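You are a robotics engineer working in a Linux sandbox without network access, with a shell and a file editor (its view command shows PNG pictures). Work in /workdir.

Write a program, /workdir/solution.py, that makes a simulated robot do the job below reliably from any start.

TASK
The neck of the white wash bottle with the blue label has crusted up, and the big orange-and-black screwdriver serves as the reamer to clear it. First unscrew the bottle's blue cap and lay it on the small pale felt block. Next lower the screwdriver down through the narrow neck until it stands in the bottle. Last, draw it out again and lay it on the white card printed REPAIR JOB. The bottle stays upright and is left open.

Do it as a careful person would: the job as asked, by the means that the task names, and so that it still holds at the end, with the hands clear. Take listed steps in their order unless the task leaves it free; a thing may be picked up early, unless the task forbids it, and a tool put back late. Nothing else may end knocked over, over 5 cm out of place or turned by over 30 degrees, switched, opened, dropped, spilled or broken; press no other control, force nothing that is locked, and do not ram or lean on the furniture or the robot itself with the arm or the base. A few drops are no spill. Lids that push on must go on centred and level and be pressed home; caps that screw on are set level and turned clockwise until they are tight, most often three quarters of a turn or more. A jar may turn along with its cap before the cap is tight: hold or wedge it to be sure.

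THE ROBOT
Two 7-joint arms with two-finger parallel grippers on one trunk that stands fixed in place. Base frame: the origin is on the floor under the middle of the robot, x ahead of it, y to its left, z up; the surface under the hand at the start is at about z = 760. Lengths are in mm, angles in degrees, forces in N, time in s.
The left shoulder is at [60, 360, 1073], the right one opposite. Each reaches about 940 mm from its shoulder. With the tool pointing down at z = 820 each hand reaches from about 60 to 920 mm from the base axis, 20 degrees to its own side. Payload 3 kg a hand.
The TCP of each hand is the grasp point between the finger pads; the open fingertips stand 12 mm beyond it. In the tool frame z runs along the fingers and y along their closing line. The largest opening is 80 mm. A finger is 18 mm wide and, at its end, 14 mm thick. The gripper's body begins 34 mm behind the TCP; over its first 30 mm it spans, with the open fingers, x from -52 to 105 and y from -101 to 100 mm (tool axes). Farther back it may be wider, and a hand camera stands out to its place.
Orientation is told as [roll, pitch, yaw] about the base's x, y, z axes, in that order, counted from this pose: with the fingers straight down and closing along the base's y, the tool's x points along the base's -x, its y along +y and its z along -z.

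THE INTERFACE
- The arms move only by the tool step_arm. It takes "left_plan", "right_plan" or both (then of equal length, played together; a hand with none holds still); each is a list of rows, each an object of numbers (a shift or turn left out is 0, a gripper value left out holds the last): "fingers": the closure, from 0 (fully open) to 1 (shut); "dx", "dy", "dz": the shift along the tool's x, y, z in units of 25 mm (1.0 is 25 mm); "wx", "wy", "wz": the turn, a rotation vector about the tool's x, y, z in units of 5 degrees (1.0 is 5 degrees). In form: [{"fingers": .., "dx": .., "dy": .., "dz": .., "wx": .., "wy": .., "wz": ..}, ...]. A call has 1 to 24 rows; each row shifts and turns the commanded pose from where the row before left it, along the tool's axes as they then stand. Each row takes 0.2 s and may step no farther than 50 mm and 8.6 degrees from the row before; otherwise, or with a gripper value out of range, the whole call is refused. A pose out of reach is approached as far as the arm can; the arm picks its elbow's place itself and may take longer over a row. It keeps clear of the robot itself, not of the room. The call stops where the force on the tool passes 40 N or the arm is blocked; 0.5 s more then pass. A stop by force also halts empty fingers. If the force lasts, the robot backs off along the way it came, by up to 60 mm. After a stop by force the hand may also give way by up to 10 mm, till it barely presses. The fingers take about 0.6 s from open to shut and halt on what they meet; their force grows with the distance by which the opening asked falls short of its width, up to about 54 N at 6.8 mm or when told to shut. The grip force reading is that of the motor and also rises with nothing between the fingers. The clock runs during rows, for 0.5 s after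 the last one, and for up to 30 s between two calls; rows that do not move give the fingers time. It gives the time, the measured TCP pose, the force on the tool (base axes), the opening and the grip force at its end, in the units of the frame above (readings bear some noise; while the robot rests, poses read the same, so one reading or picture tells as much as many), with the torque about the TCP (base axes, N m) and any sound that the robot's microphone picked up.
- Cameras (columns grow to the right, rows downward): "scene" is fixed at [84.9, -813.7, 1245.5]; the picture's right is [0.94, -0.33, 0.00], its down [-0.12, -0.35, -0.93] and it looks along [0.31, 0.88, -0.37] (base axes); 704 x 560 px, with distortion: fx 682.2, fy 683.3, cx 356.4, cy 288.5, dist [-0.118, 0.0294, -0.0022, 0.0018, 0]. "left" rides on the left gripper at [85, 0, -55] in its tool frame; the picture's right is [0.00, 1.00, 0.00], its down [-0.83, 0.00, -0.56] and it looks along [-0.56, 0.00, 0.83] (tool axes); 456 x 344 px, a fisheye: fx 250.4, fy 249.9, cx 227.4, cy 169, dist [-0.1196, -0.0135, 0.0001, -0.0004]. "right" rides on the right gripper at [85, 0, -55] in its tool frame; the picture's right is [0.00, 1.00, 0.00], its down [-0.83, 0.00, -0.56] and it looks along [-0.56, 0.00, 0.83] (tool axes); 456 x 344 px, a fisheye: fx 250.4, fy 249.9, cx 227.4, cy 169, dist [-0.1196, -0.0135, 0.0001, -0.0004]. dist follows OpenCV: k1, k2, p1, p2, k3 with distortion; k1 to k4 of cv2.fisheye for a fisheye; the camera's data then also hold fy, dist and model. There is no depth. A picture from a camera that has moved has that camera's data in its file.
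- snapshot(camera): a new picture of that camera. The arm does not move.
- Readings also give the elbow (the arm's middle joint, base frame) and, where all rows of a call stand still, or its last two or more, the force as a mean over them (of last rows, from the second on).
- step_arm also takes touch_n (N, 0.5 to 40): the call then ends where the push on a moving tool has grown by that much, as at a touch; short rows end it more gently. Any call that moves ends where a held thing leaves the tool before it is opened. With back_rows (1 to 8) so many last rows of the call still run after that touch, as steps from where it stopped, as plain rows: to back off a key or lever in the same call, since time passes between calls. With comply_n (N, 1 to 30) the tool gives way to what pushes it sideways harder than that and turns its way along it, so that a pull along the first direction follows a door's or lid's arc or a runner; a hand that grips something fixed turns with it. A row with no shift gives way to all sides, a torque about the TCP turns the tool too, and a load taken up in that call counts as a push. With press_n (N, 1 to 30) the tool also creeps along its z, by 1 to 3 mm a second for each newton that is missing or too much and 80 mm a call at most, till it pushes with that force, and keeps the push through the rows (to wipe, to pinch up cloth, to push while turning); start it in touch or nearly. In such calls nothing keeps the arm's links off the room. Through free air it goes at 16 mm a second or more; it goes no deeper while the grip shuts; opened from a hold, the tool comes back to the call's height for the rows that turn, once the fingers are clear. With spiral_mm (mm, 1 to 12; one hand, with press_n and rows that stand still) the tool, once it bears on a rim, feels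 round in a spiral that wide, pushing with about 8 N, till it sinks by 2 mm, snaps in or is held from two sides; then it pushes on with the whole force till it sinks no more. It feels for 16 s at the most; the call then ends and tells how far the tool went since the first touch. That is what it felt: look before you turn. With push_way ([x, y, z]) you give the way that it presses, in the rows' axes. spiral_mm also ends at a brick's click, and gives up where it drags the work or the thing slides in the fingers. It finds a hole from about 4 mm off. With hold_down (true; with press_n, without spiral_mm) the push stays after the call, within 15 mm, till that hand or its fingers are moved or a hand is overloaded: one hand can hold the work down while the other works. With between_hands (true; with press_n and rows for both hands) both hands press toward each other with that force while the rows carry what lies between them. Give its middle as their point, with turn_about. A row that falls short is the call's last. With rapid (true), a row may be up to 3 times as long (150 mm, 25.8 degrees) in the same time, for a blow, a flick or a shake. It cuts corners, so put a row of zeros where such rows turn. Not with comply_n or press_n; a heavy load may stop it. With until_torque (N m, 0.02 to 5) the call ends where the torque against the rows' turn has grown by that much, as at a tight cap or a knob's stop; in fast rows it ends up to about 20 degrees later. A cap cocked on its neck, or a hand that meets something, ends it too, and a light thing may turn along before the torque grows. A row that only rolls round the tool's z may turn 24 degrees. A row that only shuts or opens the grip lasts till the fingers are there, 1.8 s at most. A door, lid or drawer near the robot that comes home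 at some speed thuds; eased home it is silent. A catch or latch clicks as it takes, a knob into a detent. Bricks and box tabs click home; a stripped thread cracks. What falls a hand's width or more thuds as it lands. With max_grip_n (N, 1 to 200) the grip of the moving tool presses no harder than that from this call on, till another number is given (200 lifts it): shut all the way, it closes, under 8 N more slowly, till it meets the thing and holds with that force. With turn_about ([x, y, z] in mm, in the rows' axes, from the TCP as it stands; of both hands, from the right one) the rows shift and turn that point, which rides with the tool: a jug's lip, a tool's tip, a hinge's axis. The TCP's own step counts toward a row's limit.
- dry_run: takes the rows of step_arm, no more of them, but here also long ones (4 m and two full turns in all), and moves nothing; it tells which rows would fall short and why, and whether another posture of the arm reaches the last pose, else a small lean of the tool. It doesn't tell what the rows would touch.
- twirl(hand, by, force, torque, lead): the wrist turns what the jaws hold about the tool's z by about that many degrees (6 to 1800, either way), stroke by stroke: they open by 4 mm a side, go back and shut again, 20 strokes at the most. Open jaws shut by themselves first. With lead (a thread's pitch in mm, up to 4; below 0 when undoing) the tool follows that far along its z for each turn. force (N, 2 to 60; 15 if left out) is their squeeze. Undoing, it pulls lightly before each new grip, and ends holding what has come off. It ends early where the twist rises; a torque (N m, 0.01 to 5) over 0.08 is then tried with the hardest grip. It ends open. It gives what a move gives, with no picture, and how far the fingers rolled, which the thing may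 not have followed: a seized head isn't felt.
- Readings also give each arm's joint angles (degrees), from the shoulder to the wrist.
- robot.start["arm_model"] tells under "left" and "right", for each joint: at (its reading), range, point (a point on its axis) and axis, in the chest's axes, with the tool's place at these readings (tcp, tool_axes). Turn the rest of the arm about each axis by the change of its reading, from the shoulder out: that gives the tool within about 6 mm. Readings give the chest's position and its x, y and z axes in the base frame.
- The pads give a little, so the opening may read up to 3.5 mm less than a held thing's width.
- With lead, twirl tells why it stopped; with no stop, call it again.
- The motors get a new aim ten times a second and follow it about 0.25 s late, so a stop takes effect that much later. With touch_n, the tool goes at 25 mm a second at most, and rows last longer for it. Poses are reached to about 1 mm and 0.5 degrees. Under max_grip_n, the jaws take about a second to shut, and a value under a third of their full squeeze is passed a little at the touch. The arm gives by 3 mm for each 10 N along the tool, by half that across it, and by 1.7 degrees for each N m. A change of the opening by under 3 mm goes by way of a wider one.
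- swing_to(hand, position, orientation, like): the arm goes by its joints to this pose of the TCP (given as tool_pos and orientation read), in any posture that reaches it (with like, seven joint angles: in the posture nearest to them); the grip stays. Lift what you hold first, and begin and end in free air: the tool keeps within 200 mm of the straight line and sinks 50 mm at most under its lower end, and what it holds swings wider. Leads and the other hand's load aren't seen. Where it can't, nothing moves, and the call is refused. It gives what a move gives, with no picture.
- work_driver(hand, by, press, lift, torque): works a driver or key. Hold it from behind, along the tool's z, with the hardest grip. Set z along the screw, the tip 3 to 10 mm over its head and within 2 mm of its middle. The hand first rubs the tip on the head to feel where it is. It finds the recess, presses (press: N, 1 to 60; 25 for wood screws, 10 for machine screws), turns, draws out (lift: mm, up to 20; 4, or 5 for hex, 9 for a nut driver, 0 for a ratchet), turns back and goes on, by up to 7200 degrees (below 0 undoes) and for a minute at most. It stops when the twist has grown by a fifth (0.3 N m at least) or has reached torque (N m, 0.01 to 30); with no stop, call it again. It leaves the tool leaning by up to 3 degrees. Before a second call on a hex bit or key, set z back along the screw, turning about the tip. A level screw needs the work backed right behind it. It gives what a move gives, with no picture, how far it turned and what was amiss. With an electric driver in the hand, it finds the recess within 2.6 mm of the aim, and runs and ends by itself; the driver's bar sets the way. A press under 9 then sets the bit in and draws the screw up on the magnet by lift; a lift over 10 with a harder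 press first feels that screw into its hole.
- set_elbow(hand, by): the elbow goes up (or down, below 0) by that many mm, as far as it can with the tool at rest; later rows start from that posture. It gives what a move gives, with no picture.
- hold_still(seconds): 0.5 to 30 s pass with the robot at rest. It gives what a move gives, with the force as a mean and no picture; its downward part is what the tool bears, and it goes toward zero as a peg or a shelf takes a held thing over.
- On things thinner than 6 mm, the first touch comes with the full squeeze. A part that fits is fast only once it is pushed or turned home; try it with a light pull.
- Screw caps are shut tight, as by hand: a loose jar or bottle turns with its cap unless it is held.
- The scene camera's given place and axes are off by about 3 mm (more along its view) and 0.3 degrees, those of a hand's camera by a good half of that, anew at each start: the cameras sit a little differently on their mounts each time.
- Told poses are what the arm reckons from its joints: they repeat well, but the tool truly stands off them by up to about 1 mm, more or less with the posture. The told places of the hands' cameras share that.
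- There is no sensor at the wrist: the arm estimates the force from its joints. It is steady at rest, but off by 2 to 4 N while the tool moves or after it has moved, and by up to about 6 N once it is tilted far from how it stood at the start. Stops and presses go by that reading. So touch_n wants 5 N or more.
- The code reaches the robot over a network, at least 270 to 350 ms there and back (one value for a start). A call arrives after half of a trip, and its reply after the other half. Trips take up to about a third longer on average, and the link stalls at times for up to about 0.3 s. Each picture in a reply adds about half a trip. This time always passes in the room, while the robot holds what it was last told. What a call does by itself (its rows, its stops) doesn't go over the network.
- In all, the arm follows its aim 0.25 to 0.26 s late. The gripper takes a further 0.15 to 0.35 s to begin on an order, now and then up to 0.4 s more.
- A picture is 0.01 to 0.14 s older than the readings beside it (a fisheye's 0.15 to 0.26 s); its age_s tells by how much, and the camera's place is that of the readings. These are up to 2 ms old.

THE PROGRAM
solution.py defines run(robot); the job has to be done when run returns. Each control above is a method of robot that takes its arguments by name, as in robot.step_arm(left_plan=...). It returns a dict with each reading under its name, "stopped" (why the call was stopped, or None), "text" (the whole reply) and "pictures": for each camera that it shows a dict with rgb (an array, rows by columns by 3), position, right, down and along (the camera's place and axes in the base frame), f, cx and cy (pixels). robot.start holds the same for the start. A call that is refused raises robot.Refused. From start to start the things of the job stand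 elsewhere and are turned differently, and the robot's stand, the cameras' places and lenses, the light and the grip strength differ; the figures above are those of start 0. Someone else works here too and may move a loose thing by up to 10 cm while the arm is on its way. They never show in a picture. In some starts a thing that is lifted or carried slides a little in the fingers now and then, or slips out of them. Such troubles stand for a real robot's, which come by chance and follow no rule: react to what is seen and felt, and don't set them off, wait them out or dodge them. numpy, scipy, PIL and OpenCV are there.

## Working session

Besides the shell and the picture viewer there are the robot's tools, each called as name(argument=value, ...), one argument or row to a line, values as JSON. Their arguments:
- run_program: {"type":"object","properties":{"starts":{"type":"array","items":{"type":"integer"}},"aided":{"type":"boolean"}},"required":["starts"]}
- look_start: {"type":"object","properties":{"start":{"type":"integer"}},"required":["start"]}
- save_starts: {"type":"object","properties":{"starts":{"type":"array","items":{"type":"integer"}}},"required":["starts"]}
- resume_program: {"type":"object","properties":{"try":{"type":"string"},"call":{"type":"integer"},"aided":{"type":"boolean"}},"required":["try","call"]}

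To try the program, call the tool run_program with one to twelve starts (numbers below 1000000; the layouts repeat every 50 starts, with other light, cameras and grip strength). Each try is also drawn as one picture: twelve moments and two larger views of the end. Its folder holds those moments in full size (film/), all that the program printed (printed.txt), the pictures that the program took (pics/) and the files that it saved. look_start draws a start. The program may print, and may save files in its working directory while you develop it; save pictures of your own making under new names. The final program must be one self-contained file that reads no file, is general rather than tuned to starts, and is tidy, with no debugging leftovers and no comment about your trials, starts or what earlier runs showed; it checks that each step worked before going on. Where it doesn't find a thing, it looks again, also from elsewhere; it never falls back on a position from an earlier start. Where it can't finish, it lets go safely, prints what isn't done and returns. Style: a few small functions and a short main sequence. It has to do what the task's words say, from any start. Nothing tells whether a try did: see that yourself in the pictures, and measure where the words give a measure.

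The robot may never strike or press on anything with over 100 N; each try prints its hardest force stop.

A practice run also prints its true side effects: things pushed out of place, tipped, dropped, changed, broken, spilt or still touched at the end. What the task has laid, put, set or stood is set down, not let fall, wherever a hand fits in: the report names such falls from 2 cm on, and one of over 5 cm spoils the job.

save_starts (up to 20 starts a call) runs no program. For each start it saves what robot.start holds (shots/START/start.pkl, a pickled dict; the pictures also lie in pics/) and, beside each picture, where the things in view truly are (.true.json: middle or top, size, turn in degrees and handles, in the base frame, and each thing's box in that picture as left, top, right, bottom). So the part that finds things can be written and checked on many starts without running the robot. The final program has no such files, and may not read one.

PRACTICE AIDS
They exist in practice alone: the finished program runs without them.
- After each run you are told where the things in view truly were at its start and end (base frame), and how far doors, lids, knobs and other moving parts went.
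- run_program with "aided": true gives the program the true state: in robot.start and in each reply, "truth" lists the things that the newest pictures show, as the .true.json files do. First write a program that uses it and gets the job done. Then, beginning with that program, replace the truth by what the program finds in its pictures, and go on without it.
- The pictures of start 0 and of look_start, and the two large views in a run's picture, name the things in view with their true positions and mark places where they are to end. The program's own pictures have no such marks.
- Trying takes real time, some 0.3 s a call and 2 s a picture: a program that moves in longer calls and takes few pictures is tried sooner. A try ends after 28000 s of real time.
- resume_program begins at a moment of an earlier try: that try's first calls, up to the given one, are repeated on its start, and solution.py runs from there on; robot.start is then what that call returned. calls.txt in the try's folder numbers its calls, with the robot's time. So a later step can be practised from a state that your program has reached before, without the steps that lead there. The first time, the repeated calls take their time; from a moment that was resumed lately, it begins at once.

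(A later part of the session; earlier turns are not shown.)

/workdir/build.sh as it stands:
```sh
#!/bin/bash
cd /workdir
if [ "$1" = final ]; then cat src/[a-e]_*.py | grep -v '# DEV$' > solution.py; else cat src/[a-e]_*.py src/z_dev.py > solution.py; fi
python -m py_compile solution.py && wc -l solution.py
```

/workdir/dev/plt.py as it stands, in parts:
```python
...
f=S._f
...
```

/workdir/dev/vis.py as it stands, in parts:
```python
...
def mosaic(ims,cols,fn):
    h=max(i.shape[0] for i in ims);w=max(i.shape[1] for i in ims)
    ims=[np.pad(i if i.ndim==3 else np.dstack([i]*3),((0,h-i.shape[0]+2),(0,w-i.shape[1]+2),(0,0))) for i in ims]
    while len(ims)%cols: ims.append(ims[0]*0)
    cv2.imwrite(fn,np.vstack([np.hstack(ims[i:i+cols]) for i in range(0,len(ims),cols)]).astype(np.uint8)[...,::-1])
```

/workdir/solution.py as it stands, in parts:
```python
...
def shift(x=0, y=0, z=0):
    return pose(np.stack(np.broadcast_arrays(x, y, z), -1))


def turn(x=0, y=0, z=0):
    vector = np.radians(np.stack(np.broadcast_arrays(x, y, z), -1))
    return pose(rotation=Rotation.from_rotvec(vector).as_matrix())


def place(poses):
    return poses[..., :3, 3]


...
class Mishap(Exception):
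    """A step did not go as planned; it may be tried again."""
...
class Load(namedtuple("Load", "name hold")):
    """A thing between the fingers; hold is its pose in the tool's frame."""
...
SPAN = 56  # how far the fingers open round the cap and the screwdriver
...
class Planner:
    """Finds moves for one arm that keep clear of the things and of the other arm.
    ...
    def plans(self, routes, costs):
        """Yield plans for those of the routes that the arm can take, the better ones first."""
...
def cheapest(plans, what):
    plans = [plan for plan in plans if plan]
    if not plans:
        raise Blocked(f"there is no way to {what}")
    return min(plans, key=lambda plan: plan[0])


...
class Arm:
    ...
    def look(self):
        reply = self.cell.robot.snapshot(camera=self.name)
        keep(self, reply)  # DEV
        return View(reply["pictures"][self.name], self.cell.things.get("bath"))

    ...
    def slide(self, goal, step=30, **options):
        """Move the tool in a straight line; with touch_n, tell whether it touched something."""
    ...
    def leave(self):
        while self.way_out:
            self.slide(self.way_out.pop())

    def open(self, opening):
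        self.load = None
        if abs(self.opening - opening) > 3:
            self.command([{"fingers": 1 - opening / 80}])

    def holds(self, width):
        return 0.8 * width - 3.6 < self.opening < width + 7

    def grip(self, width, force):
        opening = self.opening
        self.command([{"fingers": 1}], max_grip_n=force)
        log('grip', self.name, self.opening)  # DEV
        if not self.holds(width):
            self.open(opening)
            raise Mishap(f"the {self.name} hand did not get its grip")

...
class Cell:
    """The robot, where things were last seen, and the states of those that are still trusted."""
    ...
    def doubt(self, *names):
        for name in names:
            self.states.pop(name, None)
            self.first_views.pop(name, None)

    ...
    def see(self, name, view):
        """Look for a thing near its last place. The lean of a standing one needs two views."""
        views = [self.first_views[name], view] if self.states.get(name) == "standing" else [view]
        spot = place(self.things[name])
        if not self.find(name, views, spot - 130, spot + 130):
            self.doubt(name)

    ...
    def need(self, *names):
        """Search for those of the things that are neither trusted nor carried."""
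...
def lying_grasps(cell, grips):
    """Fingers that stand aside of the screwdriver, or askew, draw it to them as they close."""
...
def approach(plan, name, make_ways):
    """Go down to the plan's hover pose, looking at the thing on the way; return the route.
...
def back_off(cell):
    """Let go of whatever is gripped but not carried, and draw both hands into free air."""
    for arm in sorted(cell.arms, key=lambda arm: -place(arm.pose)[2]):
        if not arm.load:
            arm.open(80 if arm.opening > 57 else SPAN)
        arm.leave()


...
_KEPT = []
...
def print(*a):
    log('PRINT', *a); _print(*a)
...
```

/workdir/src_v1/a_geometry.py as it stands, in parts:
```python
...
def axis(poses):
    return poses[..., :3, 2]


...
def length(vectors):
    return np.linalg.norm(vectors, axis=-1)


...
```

```bash
cd /workdir; ./build.sh; cat > dev/grip_test.txt <<'EOF'

def _run(robot):
    cell = Cell(robot)
    cell.need("bottle", "block", "driver", "card")
    rng = np.random.default_rng(int(abs(place(cell.things["driver"])[0]) * 7))
    for k in range(11):
        try:
            cell.need("driver")
            n = 400
            kind = k % 5
            opening = SPAN if kind in (2, 4) else 80
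            s = rng.choice((1, -1))
            if kind == 0: g = [np.full(n, -88), s * rng.uniform(50, 78, n), rng.uniform(-6, 6, n), rng.choice((-1, 1), n) * rng.uniform(12, 22, n), rng.uniform(-22, 22, n), np.full(n, rng.choice((2, 5, 8)))]
            if kind == 1: g = [np.full(n, 88), s * rng.uniform(88, 102, n), np.zeros(n), rng.uniform(-28, 28, n), rng.uniform(-20, 20, n), rng.uniform(6.5, 8, n)]
            if kind == 2: g = [np.full(n, rng.choice(range(-80, -19, 10))), s * rng.uniform(41, 121, n), rng.choice((0, 7, -7), n), np.zeros(n), np.zeros(n), rng.choice((2, 6), n)]
            if kind == 3: g = [rng.uniform(-88, 88, n), s * rng.uniform(41, 121, n), rng.uniform(-10, 10, n), rng.uniform(-30, 30, n), rng.uniform(-30, 30, n), rng.uniform(2, 8, n)]
            if kind == 4: g = [np.full(n, rng.choice((15, 35, 55, 70, 82))), s * rng.uniform(71, 111, n), np.zeros(n), np.zeros(n), np.zeros(n), np.full(n, 6)]
            g = np.array(g, float)
            make = lambda: lying_grasps(cell, g)
            w = make()
            costs = np.where(np.isfinite(w.costs), rng.uniform(0, 30, n), np.inf)
            plan = cheapest([next(Planner(arm, opening).plans(w.routes, costs), None) for arm in cell.arms], "test")
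            arm, load = plan.planner.arm, Load("driver", w.holds[plan.choice])
            arm.open(opening)
            route = approach(plan, "driver", make)
            arm.way_out.append(route[1])
            cell.doubt("driver")
            if arm.slide(route[2], 5, touch_n=10):
                raise Mishap("met something")
            arm.grip(load.width, 200)
            arm.load, arm.way_out = load, [route[3]]
            arm.look(); _KEPT[-1]['grip'] = (g[:, plan.choice], 'down', arm.pose, arm.opening)
            arm.leave()
            top = arm.pose
            arm.slide(top @ turn(y=18), 50); arm.slide(top, 50)
            arm.look(); _KEPT[-1]['grip'] = (g[:, plan.choice], 'up', arm.pose, arm.opening)
            arm.slide(route[1])
            arm.way_out.append(route[1])
            arm.slide(shift(z=8) @ route[2], 5, touch_n=6) or arm.slide(shift(z=-13) @ route[2], 1.2, touch_n=5)
            cell.things["driver"] = arm.pose @ load.hold
            arm.open(SPAN)
            arm.leave()
            cell.see("driver", arm.look())
        except (Mishap, robot.Refused) as m:
            print(k, m)
            back_off(cell)
EOF
cat dev/grip_test.txt >> solution.py; python -m py_compile solution.py
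```

```text
1371 solution.py
```

run_program(
  starts=[63,69,104,110,120,132],
  aided=true,
)

```text
start 63: the program ran to its end; ended at 333 s after 188 calls; force stops 0; side effects: none; picture: runs/034_start63/film.png
truly, at the start (base frame, mm): board wash bottle middle [436.0, -87.0, 839.0], turned -104.0 degrees; felt polishing block middle [326.0, 261.0, 772.0], turned -27.0 degrees; cross screwdriver middle [357.0, 160.0, 775.0], turned -163.0 degrees; wash bottle top [436.0, -87.0, 764.0], turned -104.0 degrees; index card middle [335.0, -170.0, 761.0], turned 90.0 degrees; curing box lid middle [580.0, 290.0, 836.0], turned to -0.0 degrees (shut 0.0, open 105.0); blue bottle cap middle [436.0, -87.0, 913.0], turned -104.0 degrees; white UV curing box plug middle [823.0, 290.0, 860.0], turned -90.0 degrees; ultrasonic bath lid middle [579.0, 20.0, 883.0], turned to -0.0 degrees (shut 0.0, open 105.0); white UV curing box middle [580.0, 290.0, 794.0], turned 90.0 degrees; screen heater key middle [504.0, -280.0, 788.0], slid to -0.0 (shut 0.0, open 2.0); curing box key middle [516.0, 260.0, 785.0], slid to -0.0 (shut 0.0, open 2.0); white UV curing box cord middle [743.0, 299.0, 774.0]; blue screen heater middle [580.0, -250.0, 800.0], turned 90.0 degrees; cracked screen middle [415.0, -280.0, 768.0], turned 94.0 degrees; steel ultrasonic bath plug middle [823.0, 20.0, 860.0], turned -90.0 degrees
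truly, at the end (base frame, mm): board wash bottle middle [436.0, -87.0, 839.0], turned -104.0 degrees; felt polishing block middle [326.0, 261.0, 772.0], turned -27.0 degrees; cross screwdriver middle [353.0, 167.0, 772.0], turned -171.0 degrees; wash bottle top [436.0, -87.0, 764.0], turned -104.0 degrees; index card middle [335.0, -170.0, 761.0], turned 90.0 degrees; curing box key middle [516.0, 260.0, 785.0], slid to -0.0 (shut 0.0, open 2.0); curing box lid middle [580.0, 290.0, 836.0], turned to -0.0 degrees (shut 0.0, open 105.0); ultrasonic bath lid middle [579.0, 20.0, 883.0], turned to -0.0 degrees (shut 0.0, open 105.0); clear glass guard middle [425.0, 300.0, 769.0], turned 87.0 degrees; gold phone middle [425.0, 300.0, 764.0], turned 87.0 degrees; white UV curing box middle [580.0, 290.0, 794.0], turned 90.0 degrees; steel ultrasonic bath middle [580.0, 20.0, 820.0], turned 90.0 degrees; blue bottle cap middle [436.0, -87.0, 913.0], turned -104.0 degrees; ultrasonic bath key middle [526.0, -10.0, 787.0], slid to -0.0 (shut 0.0, open 2.0); toothbrush middle [440.0, 500.0, 768.0], turned 90.0 degrees; white UV curing box cord middle [743.0, 299.0, 774.0]
truly, parts that move: curing box lid turns from 0 (shut) to 105 (open) degrees: -0 at the start, -0 to -0 on the way, -0 at the end; ultrasonic bath lid turns from 0 (shut) to 105 (open) degrees: -0 at the start, -0 to -0 on the way, -0 at the end; screen heater key slides from 0 (shut) to 2 (open) mm: -0 at the start, -0 to -0 on the way, -0 at the end; curing box key slides from 0 (shut) to 2 (open) mm: -0 at the start, -0 to -0 on the way, -0 at the end; ultrasonic bath key slides from 0 (shut) to 2 (open) mm: -0 at the start, -0 to -0 on the way, -0 at the end; mics drawer slides from 0 (shut) to 95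 (open) mm: 0 at the start, 0 to 0 on the way, 0 at the end; battery charger key slides from 0 (shut) to 2 (open) mm: -0 at the start, -0 to -0 on the way, -0 at the end; ports drawer slides from 0 (shut) to 95 (open) mm: 0 at the start, 0 to 0 on the way, 0 at the end
0 a thing has moved
1 the driver is not to be seen where it was
3 the driver is not to be seen where it was
5 -0.0012499999999999734 is not a number from 0 to 1
10 -0.0012499999999999734 is not a number from 0 to 1

start 69: the program ran to its end; ended at 357 s after 185 calls; force stops 0; side effects: wash bottle tipped; wash bottle was pushed out of place; picture: runs/034_start69/film.png
truly, at the start (base frame, mm): board wash bottle middle [412.0, 22.0, 839.0], turned -22.0 degrees; felt polishing block middle [317.0, 187.0, 772.0], turned 28.0 degrees; cross screwdriver middle [369.0, 106.0, 775.0], turned 2.0 degrees; wash bottle top [412.0, 22.0, 764.0], turned -22.0 degrees; index card middle [300.0, -134.0, 761.0], turned -88.0 degrees; curing box lid middle [580.0, 340.0, 836.0], turned to -0.0 degrees (shut 0.0, open 105.0); white UV curing box middle [580.0, 340.0, 794.0], turned 90.0 degrees; curing box key middle [516.0, 310.0, 785.0], slid to -0.0 (shut 0.0, open 2.0); ultrasonic bath lid middle [579.0, 70.0, 883.0], turned to -0.0 degrees (shut 0.0, open 105.0); blue screen heater middle [580.0, -200.0, 800.0], turned 90.0 degrees; white UV curing box plug middle [823.0, 340.0, 860.0], turned -90.0 degrees; mics drawer middle [727.0, -444.0, 944.0], slid to 0.0 (shut 0.0, open 95.0); screen heater key middle [503.0, -230.0, 788.0], slid to -0.0 (shut 0.0, open 2.0); clear glass guard middle [425.0, 350.0, 769.0], turned 87.0 degrees; gold phone middle [425.0, 350.0, 764.0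], turned 87.0 degrees; blue bottle cap middle [412.0, 22.0, 913.0], turned -22.0 degrees
truly, at the end (base frame, mm): board wash bottle middle [323.0, -46.0, 790.0], turned -52.0 degrees; felt polishing block middle [317.0, 187.0, 772.0], turned 28.0 degrees; cross screwdriver middle [401.0, 77.0, 775.0], turned 42.0 degrees; wash bottle top [382.0, 0.0, 790.0], turned -52.0 degrees; index card middle [300.0, -134.0, 761.0], turned -88.0 degrees; blue bottle cap middle [264.0, -92.0, 790.0], turned -52.0 degrees; ultrasonic bath lid middle [579.0, 70.0, 883.0], turned to -0.0 degrees (shut 0.0, open 105.0); ultrasonic bath key middle [526.0, 40.0, 787.0], slid to -0.0 (shut 0.0, open 2.0); steel ultrasonic bath middle [580.0, 70.0, 820.0], turned 90.0 degrees; cracked screen middle [415.0, -230.0, 768.0], turned 94.0 degrees; red broken phone middle [415.0, -230.0, 763.0], turned 94.0 degrees; screen heater key middle [503.0, -230.0, 788.0], slid to -0.0 (shut 0.0, open 2.0); blue screen heater middle [580.0, -200.0, 800.0], turned 90.0 degrees; curing box key middle [516.0, 310.0, 785.0], slid to -0.0 (shut 0.0, open 2.0); clear glass guard middle [425.0, 350.0, 769.0], turned 87.0 degrees; gold phone middle [425.0, 350.0, 764.0], turned 87.0 degrees
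truly, parts that move: curing box lid turns from 0 (shut) to 105 (open) degrees: -0 at the start, -0 to -0 on the way, -0 at the end; curing box key slides from 0 (shut) to 2 (open) mm: -0 at the start, -0 to -0 on the way, -0 at the end; ultrasonic bath lid turns from 0 (shut) to 105 (open) degrees: -0 at the start, -0 to -0 on the way, -0 at the end; mics drawer slides from 0 (shut) to 95 (open) mm: 0 at the start, 0 to 0 on the way, 0 at the end; screen heater key slides from 0 (shut) to 2 (open) mm: -0 at the start, -0 to -0 on the way, -0 at the end; ultrasonic bath key slides from 0 (shut) to 2 (open) mm: -0 at the start, -0 to -0 on the way, -0 at the end; ports drawer slides from 0 (shut) to 95 (open) mm: 0 at the start, 0 to 0 on the way, 0 at the end; battery charger key slides from 0 (shut) to 2 (open) mm: -0 at the start, -0 to -0 on the way, -0 at the end
4 there is no way to test
7 there is no way to test
10 met something

start 104: the program ran to its end; ended at 222 s after 120 calls; force stops 1, the hardest at 40 N; side effects: none; picture: runs/034_start104/film.png
truly, at the start (base frame, mm): board wash bottle middle [398.0, 76.0, 839.0], turned 103.0 degrees; felt polishing block middle [376.0, -16.0, 772.0], turned 135.0 degrees; cross screwdriver middle [470.0, 150.0, 775.0], turned 90.0 degrees; wash bottle top [398.0, 76.0, 764.0], turned 103.0 degrees; index card middle [385.0, -120.0, 761.0], turned 90.0 degrees; curing box lid middle [630.0, 340.0, 836.0], turned to -0.0 degrees (shut 0.0, open 105.0); blue bottle cap middle [398.0, 76.0, 913.0], turned 103.0 degrees; curing box key middle [566.0, 310.0, 785.0], slid to -0.0 (shut 0.0, open 2.0); clear glass guard middle [475.0, 350.0, 769.0], turned 87.0 degrees; gold phone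 middle [475.0, 350.0, 764.0], turned 87.0 degrees; ultrasonic bath lid middle [629.0, 70.0, 883.0], turned to -0.0 degrees (shut 0.0, open 105.0); white UV curing box middle [630.0, 340.0, 794.0], turned 90.0 degrees; blue screen heater middle [630.0, -200.0, 800.0], turned 90.0 degrees; screen heater key middle [554.0, -230.0, 788.0], slid to -0.0 (shut 0.0, open 2.0); ultrasonic bath key middle [576.0, 40.0, 787.0], slid to -0.0 (shut 0.0, open 2.0); cracked screen middle [465.0, -230.0, 768.0], turned 94.0 degrees
truly, at the end (base frame, mm): board wash bottle middle [397.0, 76.0, 839.0], turned 103.0 degrees; felt polishing block middle [376.0, -16.0, 772.0], turned 135.0 degrees; cross screwdriver middle [435.0, 133.0, 775.0], turned 107.0 degrees; wash bottle top [397.0, 76.0, 764.0], turned 103.0 degrees; index card middle [385.0, -120.0, 761.0], turned 90.0 degrees; blue bottle cap middle [397.0, 76.0, 913.0], turned 103.0 degrees; ultrasonic bath lid middle [629.0, 70.0, 883.0], turned to -0.0 degrees (shut 0.0, open 105.0); ultrasonic bath key middle [576.0, 40.0, 787.0], slid to -0.0 (shut 0.0, open 2.0); steel ultrasonic bath middle [630.0, 70.0, 820.0], turned 90.0 degrees; curing box key middle [566.0, 310.0, 785.0], slid to -0.0 (shut 0.0, open 2.0); blue screen heater middle [630.0, -200.0, 800.0], turned 90.0 degrees; screen heater key middle [554.0, -230.0, 788.0], slid to -0.0 (shut 0.0, open 2.0); cracked screen middle [465.0, -230.0, 768.0], turned 94.0 degrees; red broken phone middle [465.0, -230.0, 763.0], turned 94.0 degrees; curing box lid middle [630.0, 340.0, 836.0], turned to -0.0 degrees (shut 0.0, open 105.0); clear glass guard middle [475.0, 350.0, 769.0], turned 87.0 degrees
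truly, parts that move: curing box lid turns from 0 (shut) to 105 (open) degrees: -0 at the start, -0 to -0 on the way, -0 at the end; curing box key slides from 0 (shut) to 2 (open) mm: -0 at the start, -0 to -0 on the way, -0 at the end; ultrasonic bath lid turns from 0 (shut) to 105 (open) degrees: -0 at the start, -0 to -0 on the way, -0 at the end; screen heater key slides from 0 (shut) to 2 (open) mm: -0 at the start, -0 to -0 on the way, -0 at the end; ultrasonic bath key slides from 0 (shut) to 2 (open) mm: -0 at the start, -0 to -0 on the way, -0 at the end; battery charger key slides from 0 (shut) to 2 (open) mm: -0 at the start, -0 to -0 on the way, -0 at the end; mics drawer slides from 0 (shut) to 95 (open) mm: 0 at the start, 0 to 0 on the way, 0 at the end
0 there is no way to test
2 there is no way to test
5 there is no way to test
6 the driver is not to be seen where it was
7 there is no way to test
10 a thing is in the hand's way

start 110: the program ran to its end; ended at 340 s after 175 calls; force stops 0; side effects: none; picture: runs/034_start110/film.png
truly, at the start (base frame, mm): board wash bottle middle [385.0, -131.0, 839.0], turned -27.0 degrees; felt polishing block middle [300.0, 325.0, 772.0], turned -5.0 degrees; cross screwdriver middle [392.0, 43.0, 775.0], turned 114.0 degrees; wash bottle top [385.0, -131.0, 764.0], turned -27.0 degrees; index card middle [320.0, -369.0, 761.0], turned 89.0 degrees; ultrasonic bath lid middle [579.0, 20.0, 883.0], turned to -0.0 degrees (shut 0.0, open 105.0); blue bottle cap middle [385.0, -131.0, 913.0], turned -27.0 degrees; steel ultrasonic bath middle [580.0, 20.0, 820.0], turned 90.0 degrees; ultrasonic bath key middle [526.0, -10.0, 787.0], slid to -0.0 (shut 0.0, open 2.0);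 mics drawer middle [727.0, -493.0, 944.0], slid to 0.0 (shut 0.0, open 95.0); ports drawer middle [727.0, -576.0, 944.0], slid to 0.0 (shut 0.0, open 95.0); steel ultrasonic bath plug middle [823.0, 20.0, 860.0], turned -90.0 degrees; steel ultrasonic bath cord middle [739.0, 29.0, 774.0]; cameras drawer middle [727.0, -493.0, 866.0], slid to 0.0 (shut 0.0, open 95.0); grey spares cabinet middle [732.0, -535.0, 880.0], turned 90.0 degrees; speakers drawer middle [727.0, -576.0, 866.0], slid to 0.0 (shut 0.0, open 95.0)
truly, at the end (base frame, mm): board wash bottle middle [385.0, -131.0, 839.0], turned -27.0 degrees; felt polishing block middle [300.0, 325.0, 772.0], turned -5.0 degrees; cross screwdriver middle [352.0, 61.0, 773.0], turned 143.0 degrees; wash bottle top [385.0, -131.0, 764.0], turned -27.0 degrees; index card middle [320.0, -369.0, 761.0], turned 89.0 degrees; blue bottle cap middle [385.0, -131.0, 913.0], turned -27.0 degrees; ultrasonic bath lid middle [579.0, 20.0, 883.0], turned to -0.0 degrees (shut 0.0, open 105.0); ultrasonic bath key middle [526.0, -10.0, 787.0], slid to -0.0 (shut 0.0, open 2.0); steel ultrasonic bath middle [580.0, 20.0, 820.0], turned 90.0 degrees; curing box key middle [516.0, 260.0, 785.0], slid to -0.0 (shut 0.0, open 2.0); blue screen heater middle [580.0, -250.0, 800.0], turned 90.0 degrees; curing box lid middle [580.0, 290.0, 836.0], turned to -0.0 degrees (shut 0.0, open 105.0); cracked screen middle [415.0, -280.0, 768.0], turned 94.0 degrees; red broken phone middle [415.0, -280.0, 763.0], turned 94.0 degrees; clear glass guard middle [425.0, 300.0, 769.0], turned 87.0 degrees; gold phone middle [425.0, 300.0, 764.0], turned 87.0 degrees
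truly, parts that move: ultrasonic bath lid turns from 0 (shut) to 105 (open) degrees: -0 at the start, -0 to -0 on the way, -0 at the end; ultrasonic bath key slides from 0 (shut) to 2 (open) mm: -0 at the start, -0 to -0 on the way, -0 at the end; mics drawer slides from 0 (shut) to 95 (open) mm: 0 at the start, 0 to 0 on the way, 0 at the end; ports drawer slides from 0 (shut) to 95 (open) mm: 0 at the start, 0 to 0 on the way, 0 at the end; cameras drawer slides from 0 (shut) to 95 (open) mm: 0 at the start, 0 to 0 on the way, 0 at the end; speakers drawer slides from 0 (shut) to 95 (open) mm: 0 at the start, 0 to 0 on the way, 0 at the end; curing box lid turns from 0 (shut) to 105 (open) degrees: -0 at the start, -0 to -0 on the way, -0 at the end; curing box key slides from 0 (shut) to 2 (open) mm: -0 at the start, -0 to -0 on the way, -0 at the end
1 the driver is not to be seen where it was
2 there is no way to test
4 the driver slipped out of the left hand
5 the left hand did not get its grip
9 the driver is not to be seen where it was
10 the left hand did not get its grip

start 120: the program ran to its end; ended at 265 s after 142 calls; force stops 0; side effects: wiping pad was pushed out of place; big driver was dropped, not set down; picture: runs/034_start120/film.png
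truly, at the start (base frame, mm): board wash bottle middle [376.0, 23.0, 839.0], turned -139.0 degrees; felt polishing block middle [275.0, 56.0, 772.0], turned 142.0 degrees; cross screwdriver middle [360.0, 139.0, 775.0], turned 8.0 degrees; wash bottle top [376.0, 23.0, 764.0], turned -139.0 degrees; index card middle [285.0, -70.0, 761.0], turned 90.0 degrees; mics drawer middle [677.0, -393.0, 944.0], slid to 0.0 (shut 0.0, open 95.0); curing box lid middle [530.0, 390.0, 836.0], turned to -0.0 degrees (shut 0.0, open 105.0); white UV curing box plug middle [773.0, 390.0, 860.0], turned -90.0 degrees; cameras drawer middle [677.0, -393.0, 866.0], slid to 0.0 (shut 0.0, open 95.0); ports drawer middle [677.0, -476.0, 944.0], slid to 0.0 (shut 0.0, open 95.0); white UV curing box middle [530.0, 390.0, 794.0], turned 90.0 degrees; blue screen heater plug middle [773.0, -150.0, 860.0], turned -90.0 degrees; grey spares cabinet middle [682.0, -435.0, 880.0], turned 90.0 degrees; ultrasonic bath lid middle [529.0, 120.0, 883.0], turned to -0.0 degrees (shut 0.0, open 105.0); curing box key middle [466.0, 360.0, 785.0], slid to -0.0 (shut 0.0, open 2.0); blue screen heater middle [530.0, -150.0, 800.0], turned 90.0 degrees
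truly, at the end (base frame, mm): board wash bottle middle [376.0, 23.0, 839.0], turned -139.0 degrees; felt polishing block middle [293.0, 7.0, 772.0], turned 151.0 degrees; cross screwdriver middle [343.0, 86.0, 775.0], turned 25.0 degrees; wash bottle top [376.0, 23.0, 764.0], turned -139.0 degrees; index card middle [287.0, -86.0, 761.0], turned 82.0 degrees; blue bottle cap middle [376.0, 23.0, 913.0], turned -139.0 degrees; ultrasonic bath lid middle [529.0, 120.0, 883.0], turned to -0.0 degrees (shut 0.0, open 105.0); ultrasonic bath key middle [476.0, 90.0, 787.0], slid to -0.0 (shut 0.0, open 2.0); steel ultrasonic bath middle [530.0, 120.0, 820.0], turned 90.0 degrees; clear glass guard middle [375.0, 400.0, 769.0], turned 87.0 degrees; gold phone middle [375.0, 400.0, 764.0], turned 87.0 degrees; curing box key middle [466.0, 360.0, 785.0], slid to -0.0 (shut 0.0, open 2.0); curing box lid middle [530.0, 390.0, 836.0], turned to -0.0 degrees (shut 0.0, open 105.0); white UV curing box middle [530.0, 390.0, 794.0], turned 90.0 degrees; cracked screen middle [365.0, -180.0, 768.0], turned 94.0 degrees; red broken phone middle [365.0, -180.0, 763.0], turned 94.0 degrees
truly, parts that move: mics drawer slides from 0 (shut) to 95 (open) mm: 0 at the start, 0 to 0 on the way, 0 at the end; curing box lid turns from 0 (shut) to 105 (open) degrees: -0 at the start, -0 to -0 on the way, -0 at the end; cameras drawer slides from 0 (shut) to 95 (open) mm: 0 at the start, 0 to 0 on the way, 0 at the end; ports drawer slides from 0 (shut) to 95 (open) mm: 0 at the start, 0 to 0 on the way, 0 at the end; ultrasonic bath lid turns from 0 (shut) to 105 (open) degrees: -0 at the start, -0 to -0 on the way, -0 at the end; curing box key slides from 0 (shut) to 2 (open) mm: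 -0 at the start, -0 to -0 on the way, -0 at the end; ultrasonic bath key slides from 0 (shut) to 2 (open) mm: -0 at the start, -0 to -0 on the way, -0 at the end; battery charger key slides from 0 (shut) to 2 (open) mm: -0 at the start, -0 to -0 on the way, -0 at the end
1 there is no way to test
4 there is no way to test
6 there is no way to test
8 the driver slipped out of the right hand
9 there is no way to test
10 the driver slipped out of the right hand

start 132: the program ran to its end; ended at 395 s after 212 calls; force stops 0; side effects: none; picture: runs/034_start132/film.png
truly, at the start (base frame, mm): board wash bottle middle [298.0, 136.0, 839.0], turned -8.0 degrees; felt polishing block middle [306.0, 431.0, 772.0], turned -104.0 degrees; cross screwdriver middle [416.0, 133.0, 775.0], turned -111.0 degrees; wash bottle top [298.0, 136.0, 764.0], turned -8.0 degrees; index card middle [320.0, -130.0, 761.0], turned 87.0 degrees; ultrasonic bath lid middle [579.0, 120.0, 883.0], turned to -0.0 degrees (shut 0.0, open 105.0); blue screen heater plug middle [823.0, -150.0, 860.0], turned -90.0 degrees; steel ultrasonic bath plug middle [823.0, 120.0, 860.0], turned -90.0 degrees; curing box lid middle [580.0, 390.0, 836.0], turned to -0.0 degrees (shut 0.0, open 105.0); blue screen heater middle [580.0, -150.0, 800.0], turned 90.0 degrees; blue screen heater cord middle [749.0, -142.0, 775.0]; blue bottle cap middle [298.0, 136.0, 913.0], turned -9.0 degrees; steel ultrasonic bath middle [580.0, 120.0, 820.0], turned 90.0 degrees; clear glass guard middle [425.0, 400.0, 769.0], turned 87.0 degrees; gold phone middle [425.0, 400.0, 764.0], turned 87.0 degrees; white UV curing box middle [580.0, 390.0, 794.0], turned 90.0 degrees
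truly, at the end (base frame, mm): board wash bottle middle [298.0, 136.0, 839.0], turned -8.0 degrees; felt polishing block middle [306.0, 431.0, 772.0], turned -104.0 degrees; cross screwdriver middle [393.0, 125.0, 775.0], turned -90.0 degrees; wash bottle top [298.0, 136.0, 764.0], turned -8.0 degrees; index card middle [320.0, -130.0, 761.0], turned 87.0 degrees; ultrasonic bath key middle [526.0, 90.0, 787.0], slid to -0.0 (shut 0.0, open 2.0); curing box key middle [516.0, 360.0, 785.0], slid to -0.0 (shut 0.0, open 2.0); clear glass guard middle [425.0, 400.0, 769.0], turned 87.0 degrees; ultrasonic bath lid middle [579.0, 120.0, 883.0], turned to -0.0 degrees (shut 0.0, open 105.0); gold phone middle [425.0, 400.0, 764.0], turned 87.0 degrees; steel ultrasonic bath middle [580.0, 120.0, 820.0], turned 90.0 degrees; curing box lid middle [580.0, 390.0, 836.0], turned to -0.0 degrees (shut 0.0, open 105.0); white UV curing box middle [580.0, 390.0, 794.0], turned 90.0 degrees; steel ultrasonic bath cord middle [739.0, 129.0, 774.0]; toothbrush middle [440.0, 600.0, 768.0], turned 90.0 degrees; cracked screen middle [415.0, -180.0, 768.0], turned 94.0 degrees
truly, parts that move: ultrasonic bath lid turns from 0 (shut) to 105 (open) degrees: -0 at the start, -0 to -0 on the way, -0 at the end; curing box lid turns from 0 (shut) to 105 (open) degrees: -0 at the start, -0 to -0 on the way, -0 at the end; ports drawer slides from 0 (shut) to 95 (open) mm: 0 at the start, 0 to 0 on the way, 0 at the end; mics drawer slides from 0 (shut) to 95 (open) mm: 0 at the start, 0 to 0 on the way, 0 at the end; curing box key slides from 0 (shut) to 2 (open) mm: -0 at the start, -0 to -0 on the way, -0 at the end; battery charger key slides from 0 (shut) to 2 (open) mm: -0 at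 the start, -0 to -0 on the way, -0 at the end; ultrasonic bath key slides from 0 (shut) to 2 (open) mm: -0 at the start, -0 to -0 on the way, -0 at the end; screen heater key slides from 0 (shut) to 2 (open) mm: -0 at the start, -0 to -0 on the way, -0 at the end
4 there is no way to test
```

```bash
cd /workdir/dev; cat > g5.py <<'EOF'
from plt import *
import glob
def true_pose(t):
    c=np.array(t['centre']); h=np.array(t['handles'][0]); u=(c-h)/length(c-h)
    return c,u
for d_ in sorted(glob.glob('/workdir/runs/034*')):
    K=pickle.load(open(d_+'/shots.pkl','rb')); print(d_[-9:]); line=''
    for i,k in enumerate(K):
        if 'grip' not in k: continue
        g,w,tool,op=k['grip']; t=k['truth'].get('driver'); hold=k['loads'][k['cam']][1]; e=tool@hold
        if w=='down':
            if line: print(line)
            line=f'{i:3d} {f(g):28}'
        if not t: line+=f' | {w} op{op:.1f} unseen'; continue
        c,u=true_pose(t); a=(place(tool)-c)@u
        line+=f' | {w} op{op:.1f} t{a:.0f} dep{(c+a*u-place(tool))@axis(tool):.0f} ang{np.degrees(np.arccos(min(1,u@axis(e)))):.0f} rl{t["tilt"]}'
    print(line)
EOF
python g5.py; cd ..; grep -n -B7 -A3 -E "PRINT 10 met" runs/034_start69/log.txt | cut -c1-180; grep -n -B4 -A1 -E "stopped" runs/034_start104/log.txt | grep -B4 -A1 "40" | cut -c1-220 | head -20
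```

```text
_start104
  5 [88 91 0 -19 11 8]           | down op4.8 t99 dep2 ang3 rl0 | up op5.1 t107 dep-3 ang69 rl65
 10 [19 -106 2 -3 21 7]          | down op5.1 t17 dep5 ang2 rl19 | up op4.8 t17 dep5 ang2 rl18
 15 [70 88 0 0 0 6]              | down op4.8 t76 dep1 ang3 rl22 | up op4.8 t77 dep-1 ang4 rl21
 22 [63 87 -2 -23 -14 7]         | down op4.8 t71 dep3 ang2 rl6 | up op4.8 t71 dep1 ang3 rl7
 27 [15 -87 0 0 0 6]             | down op4.8 t15 dep4 ang2 rl1 | up op4.8 t16 dep4 ang3 rl1
_start110
  6 [-88 77 2 -18 -5 2]          | down op29.6 t-31 dep5 ang4 rl3 | up op29.6 t-32 dep5 ang5 rl3
 15 [31 79 0 -5 5 7]             | down op4.9 t31 dep3 ang3 rl1 | up op4.9 t31 dep4 ang3 rl2
 20 [82 87 0 0 0 6]              | down op4.9 t86 dep0 ang3 rl0
 27 [88 93 0 -2 19 8]            | down op4.9 t89 dep7 ang4 rl70 | up op4.9 t89 dep7 ang5 rl66
 32 [-40 84 0 0 0 6]             | down op28.1 t-41 dep7 ang5 rl81 | up op28.1 t-41 dep6 ang6 rl81
 37 [-82 -119 -4 1 -7 7]         | down op29.3 t-77 dep6 ang13 rl79 | up op29.3 t-77 dep6 ang12 rl79
_start120
  5 [-88 -71 -2 -14 9 5]         | down op25.1 t-94 dep7 ang9 rl9 | up op25.1 t-94 dep6 ang8 rl9
 10 [-40 -87 0 0 0 2]            | down op31.3 t-40 dep2 ang3 rl0 | up op31.3 t-40 dep1 ang4 rl1
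 15 [-83 -70 -6 -9 -29 8]        | down op24.3 t-95 dep10 ang7 rl5 | up op24.3 t-94 dep10 ang6 rl5
 21 [-88 -69 -5 -14 -14 8]       | down op24.3 t-91 dep11 ang4 rl7 | up op24.3 t-91 dep9 ang3 rl7
 26 [-20 -93 0 0 0 6]            | down op25.6 t-20 dep5 ang4 rl5 | up op25.2 t-19 dep5 ang3 rl8
 31 [-74 -93 -2 1 5 3]           | down op32.7 t-74 dep3 ang8 rl5
 35 [-88 -72 -1 13 12 8]         | down op24.2 t-89 dep13 ang7 rl11
_start132
  5 [-88 -61 -3 15 20 2]         | down op25.2 t-93 dep8 ang11 rl10 | up op25.2 t-92 dep8 ang12 rl10
 11 [88 93 0 11 6 7]             | down op5.2 t89 dep-3 ang4 rl10 | up op5.2 t89 dep-0 ang3 rl9
 16 [-60 -87 0 0 0 6]            | down op32.2 t-60 dep8 ang3 rl2 | up op32.2 t-60 dep8 ang3 rl2
 21 [-77 -72 9 2 7 7]            | down op33.3 t-80 dep9 ang7 rl1 | up op33.3 t-79 dep9 ang6 rl1
 26 [-88 69 0 -17 3 2]           | down op25.2 t-95 dep7 ang8 rl8 | up op24.4 t-95 dep6 ang3 rl11
 31 [88 96 0 14 1 8]             | down op5.2 t90 dep-2 ang4 rl8 | up op5.2 t89 dep1 ang3 rl7
 36 [-50 57 0 0 0 6]             | down op32.0 t-57 dep5 ang2 rl5 | up op31.7 t-56 dep4 ang3 rl5
 41 [30 -93 3 12 13 7]           | down op4.7 t30 dep3 ang2 rl54 | up op4.7 t29 dep3 ang3 rl54
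 46 [35 -110 0 0 0 6]            | down op4.7 t37 dep1 ang3 rl56 | up op4.7 t36 dep1 ang4 rl54
 51 [-88 73 -2 -14 -7 2]         | down op29.4 t-92 dep1 ang7 rl64 | up op29.1 t-92 dep0 ang6 rl65
4_start63
 10 [-30 -86 0 0 0 2]            | down op29.7 t-30 dep1 ang3 rl65 | up op29.5 t-30 dep0 ang4 rl64
 17 [35 -87 0 0 0 6]             | down op4.6 t34 dep4 ang4 rl65 | up op4.6 t33 dep4 ang4 rl66
 25 [88 -93 0 7 5 7]             | down op5.1 t90 dep11 ang4 rl104 | up op5.1 t90 dep12 ang4 rl104
 31 [-50 -94 7 0 0 6]            | down op28.6 t-49 dep5 ang5 rl100 | up op28.6 t-50 dep6 ang5 rl99
 36 [-34 -103 -5 12 13 8]        | down op27.3 t-34 dep8 ang1 rl101 | up op27.1 t-32 dep8 ang4 rl103
 41 [55 -84 0 0 0 6]             | down op4.6 t53 dep8 ang4 rl101 | up op4.6 t53 dep8 ang4 rl101
4_start69
  5 [-88 71 1 16 3 8]            | down op25.3 t-91 dep8 ang5 rl15 | up op24.9 t-91 dep9 ang4 rl15
 10 [88 -92 0 -21 11 7]          | down op5.1 t94 dep1 ang3 rl0 | up op5.1 t93 dep-2 ang4 rl0
 15 [-70 81 7 0 0 6]             | down op33.1 t-67 dep7 ang3 rl0 | up op33.1 t-67 dep7 ang3 rl0
 20 [65 87 -0 -1 23 6]           | down op4.9 t65 dep-1 ang4 rl11 | up op4.9 t65 dep-1 ang3 rl11
 25 [-88 -73 2 13 11 8]          | down op24.7 t-96 dep11 ang5 rl8 | up op24.5 t-96 dep11 ang5 rl8
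 30 [88 92 0 -23 7 8]            | down op5.1 t92 dep-1 ang4 rl2 | up op5.1 t92 dep-1 ang4 rl2
 35 [-84 -58 -2 9 -22 2]         | down op31.9 t-85 dep2 ang8 rl16 | up op31.9 t-85 dep1 ang8 rl16
 40 [15 108 0 0 0 6]             | down op4.9 t16 dep3 ang2 rl17 | up op4.9 t17 dep2 ang3 rl16
242- 22.4    err [-4.6, 0.7, 0.0]
243- 22.4 slide L [318 26 864] miss 0.30 0.23 [26 10 37 143 -56 54 -32] F [1 1 -1] 
244- 22.5 look 44 L t 349.50
245- 22.8 recognise driver 1.78 lying [396.8 77.4 773.0 | -105 -41 -100] 1
246- 22.8    err [-4.2, 0.4, 0.0]
247- 22.8 slide L [319 26 864] miss 0.49 0.13 [26 10 37 143 -55 54 -32] F [1 1 -2] 
248- 22.8 slide L [319 26 784] miss 47.07 0.97 [30 16 32 142 -62 53 -26] F [1 2 2] stopped in row 10 (left hand): the force on the tool changed by as much as was asked; the command
249: 22.8 PRINT 10 met something
250- 22.8 slide L [319 26 864] miss 0.74 1.01 [29 10 34 143 -55 54 -33] F [2 0 -3] 
251- 22.8 slide L [321 27 974] miss 0.21 0.33 [29 -9 35 144 -36 58 -52] F [2 0 -2] 
41- 11.1 slide L [452 248 966] miss 0.44 0.36 [2 -16 13 154 11 40 -73] F [1 -3 -2] 
42- 11.1 look 6 L t 41.20
--
45: 11.2 slide L [452 247 763] miss 9.95 0.43 [4 19 10 153 6 6 -71] F [1 -2 0] stopped in row 12 (left hand): the force on the tool changed by as much as was asked; the commanded pose now lies on the row's line, as far a
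46- 11.2 slide L [452 247 856] miss 0.99 0.12 [3 2 13 156 10 20 -72] F [4 -2 -3] 
--
68- 12.5 slide R [461 170 969] miss 0.47 0.36 [30 38 36 86 -36 79 -47] F [-0 -1 -1] 
69- 12.6 look 11 R t 78.40
70- 12.6 slide R [461 171 858] miss 0.73 0.15 [31 46 33 88 -42 70 -42] F [0 -0 -1] 
--
95- 14.1 look 16 L t 112.80
96- 14.2 slide L [431 222 855] miss 0.53 0.45 [9 1 11 158 2 20 -41] F [1 -2 -2] 
97- 14.2 slide L [431 222 783] miss 0.19 0.15 [12 16 6 156 -6 8 -34] F [0 -3 -3] 
98: 14.2 slide L [431 222 762] miss 11.57 0.45 [12 18 6 156 -7 5 -34] F [0 -3 -2] stopped in row 11 (left hand): the force on the tool changed by as much as was asked; the commanded pose now lies on the row's line, as fa
99- 14.2 slide L [431 222 855] miss 0.46 0.24 [8 1 12 158 2 20 -40] F [2 -1 -3] 
--
--
136- 18.2 look 23 L t 164.30
137- 18.2 slide L [416 203 857] miss 0.39 0.14 [5 -0 19 159 -3 20 -44] F [2 -2 -2] 
138- 18.2 slide L [416 203 785] miss 0.77 0.30 [11 15 8 156 -24 8 -29] F [1 -2 -2] 
```

```bash
cd /workdir/dev; python - <<'EOF'
import pickle
for s,n in ((69,'bottle'),(120,'block')):
    K=pickle.load(open(f'/workdir/runs/034_start{s}/shots.pkl','rb')); last=None
    for i,k in enumerate(K):
        t=k['truth'].get(n)
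        if t and t['centre']!=last: print(s,i,k['now']['t'],t['centre'],k['true_all']['driver']['centre']); last=t['centre']
        elif t: seen=i
    print('last same',seen)
EOF
cd ..; grep -n -A34 "look 30 " runs/034_start69/log.txt | cut -c1-150 | grep -v -E "recognise|err"
```

```text
69 0 4.2 [412.0, 22.0, 839.0] [369.0, 106.0, 775.0]
69 18 150.6 [412.0, 21.0, 839.0] [371.0, 104.0, 775.0]
69 43 346.9 [323.0, -46.0, 790.0] [401.0, 77.0, 775.0]
last same 44
120 0 4.0 [275.0, 56.0, 772.0] [360.0, 139.0, 775.0]
last same 35
172: 18.1 look 30 L t 242.60
173- 18.1 slide L [422 171 966] miss 1.11 0.26 [22 -14 5 151 8 44 -104] F [2 -0 -1] 
174- 18.1 slide L [423 171 966] miss 0.51 0.60 [17 -15 15 153 -14 42 -84] F [2 1 -2] 
175- 18.1 slide L [423 171 966] miss 0.46 0.22 [22 -14 5 152 8 44 -105] F [2 1 -1] 
176- 18.1 look 31 L t 248.80
177- 18.2 slide L [422 171 856] miss 1.20 0.46 [22 3 5 154 10 24 -107] F [1 1 -1] 
178- 18.2 slide L [422 171 784] miss 1.50 0.21 [21 16 6 152 13 13 -110] F [2 -0 0] 
179- 18.2 slide L [422 171 763] miss 10.98 0.34 [20 19 7 151 14 11 -111] F [2 1 1] stopped in row 12 (left hand): the force on the tool changed by as 
180- 18.2 slide L [422 171 856] miss 1.12 0.21 [20 3 7 154 11 24 -108] F [1 -0 -1] 
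181- 18.2 look 32 L t 261.80
184- 18.6 PRINT 7 there is no way to test
185- 18.8 enter L cost 8.90 [327.8 20.7 779.4 | -45 145 8] gap 8.97 links 29.35 [-53 -45 126 147 29 16 85]
186- 18.9 swing L [409 88 957] [10 -12 29 152 13 30 -44] off 1.77 
187- 18.9 swing L [367 37 1005] [-2 -27 53 151 15 36 19] off 2.37 
188- 18.9 swing L [328 21 969] [-16 -43 79 149 20 42 80] off 0.45 
189- 18.9 look 33 L t 272.20
192- 19.3 slide L [330 17 859] miss 0.48 0.36 [-37 -41 106 149 24 26 84] F [2 1 -1] 
193- 19.3 look 34 L t 274.90
196- 19.6 slide L [334 24 859] miss 0.83 0.10 [-37 -40 106 150 24 25 83] F [2 0 -2] 
197- 19.6 slide L [334 24 779] miss 1.06 0.35 [-54 -44 126 147 30 14 83] F [2 1 -2] 
198- 19.6 grip left 31.90
199- 19.6 look 35 L t 282.70
200- 19.6 slide L [334 24 969] miss 0.63 0.23 [-17 -42 79 149 19 41 78] F [3 1 -3] 
201- 19.6 slide L [334 24 969] miss 0.33 0.43 [-13 -30 69 149 25 43 69] F [2 1 -2] 
202- 19.6 slide L [334 24 969] miss 0.71 0.22 [-16 -42 79 149 19 41 79] F [2 2 -3] 
203- 19.6 look 36 L t 289.00
204- 19.7 slide L [334 24 859] miss 0.86 0.23 [-37 -39 105 150 22 24 84] F [3 1 -2] 
205- 19.7 slide L [334 24 787] miss 1.22 0.37 [-53 -44 124 148 28 15 84] F [2 1 -1] 
206- 19.7 slide L [334 24 766] miss 11.26 0.33 [-54 -45 126 147 29 14 84] F [1 1 1] stopped in row 11 (left hand): the force on the tool changed by as
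```

```bash
cd /workdir; sed -n 207,240p runs/034_start69/log.txt | cut -c1-150 | grep -v -E "recognise|err"; cd dev; python - <<'EOF'
import pickle,vis,numpy as np
K=pickle.load(open('/workdir/runs/034_start69/shots.pkl','rb'))
for i in range(36,45): print(i,K[i]['now']['t'],K[i]['truth'].get('bottle',{}).get('centre'),K[i]['truth'].get('driver',{}).get('centre'))
vis.mosaic([np.ascontiguousarray(K[i]['pic']['rgb']) for i in range(38,44)],3,'/workdir/dev/o.png')
EOF
```

```text
 19.7 slide L [334 24 859] miss 0.40 0.49 [-37 -39 106 151 23 24 83] F [2 0 -2] 
 19.7 look 37 L t 301.20
 20.3 enter L cost 8.14 [412.6 86.6 777.8 | 158 62 -30] gap 3.99 links 63.23 [11 24 22 141 29 25 -132]
 20.4 swing L [359 6 959] [-21 -27 77 147 23 34 15] off 1.89 
 20.4 swing L [387 34 995] [-6 -17 50 144 27 44 -55] off 0.26 
 20.4 swing L [413 87 968] [8 -6 24 141 28 54 -125] off 1.64 
 20.4 look 38 L t 310.50
 20.8 slide L [411 90 858] miss 0.55 0.23 [9 10 24 144 29 37 -129] F [2 0 1] 
 20.8 look 39 L t 313.30
 21.1 slide L [412 90 858] miss 0.60 0.40 [9 10 24 144 29 36 -129] F [1 0 0] 
 21.1 slide L [412 90 778] miss 0.55 0.27 [11 24 22 141 29 26 -133] F [2 1 1] 
 21.1 grip left 4.90
 21.1 look 40 L t 321.30
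 21.1 slide L [412 90 968] miss 1.02 0.31 [9 -6 22 141 29 55 -126] F [1 0 -0] 
 21.1 slide L [412 90 968] miss 0.67 0.39 [9 -10 28 145 12 44 -109] F [1 0 -2] 
 21.1 slide L [412 90 968] miss 0.82 0.27 [9 -6 22 141 28 55 -126] F [1 2 -1] 
 21.1 look 41 L t 327.70
 21.2 slide L [412 90 858] miss 0.62 0.38 [10 10 22 143 29 37 -129] F [2 -0 0] 
 21.2 slide L [412 90 786] miss 1.10 0.22 [11 22 22 142 29 26 -133] F [1 1 0] 
 21.2 slide L [412 90 765] miss 13.22 0.22 [11 24 22 141 29 25 -133] F [0 1 -0] stopped in row 8 (left hand): the force on the tool changed by as much
 21.2 slide L [412 90 858] miss 0.59 0.25 [9 10 24 143 29 37 -130] F [1 -0 -1] 
 21.2 look 42 L t 340.00
 22.0 enter L cost 3.55 [320.9 26.6 784.0 | -150 -56 -50] gap 9.96 links 68.93 [30 25 30 139 -69 53 -20]
 22.1 swing L [344 50 905] [21 0 27 144 -4 47 -91] off 2.10 
 22.1 swing L [321 27 974] [27 -9 37 144 -36 58 -52] off 2.39 
 22.1 look 43 L t 346.90
36 289.0 [412.0, 21.0, 839.0] [401.0, 78.0, 966.0]
37 301.2 [412.0, 21.0, 839.0] [402.0, 77.0, 775.0]
38 310.5 [412.0, 21.0, 839.0] [402.0, 77.0, 775.0]
39 313.3 [412.0, 21.0, 839.0] [402.0, 77.0, 775.0]
40 321.3 [412.0, 21.0, 839.0] [400.0, 78.0, 775.0]
41 327.7 [412.0, 21.0, 839.0] [400.0, 78.0, 966.0]
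42 340.0 [412.0, 21.0, 839.0] [400.0, 77.0, 775.0]
43 346.9 [323.0, -46.0, 790.0] [401.0, 77.0, 775.0]
44 349.5 [323.0, -46.0, 790.0] [401.0, 77.0, 775.0]
```

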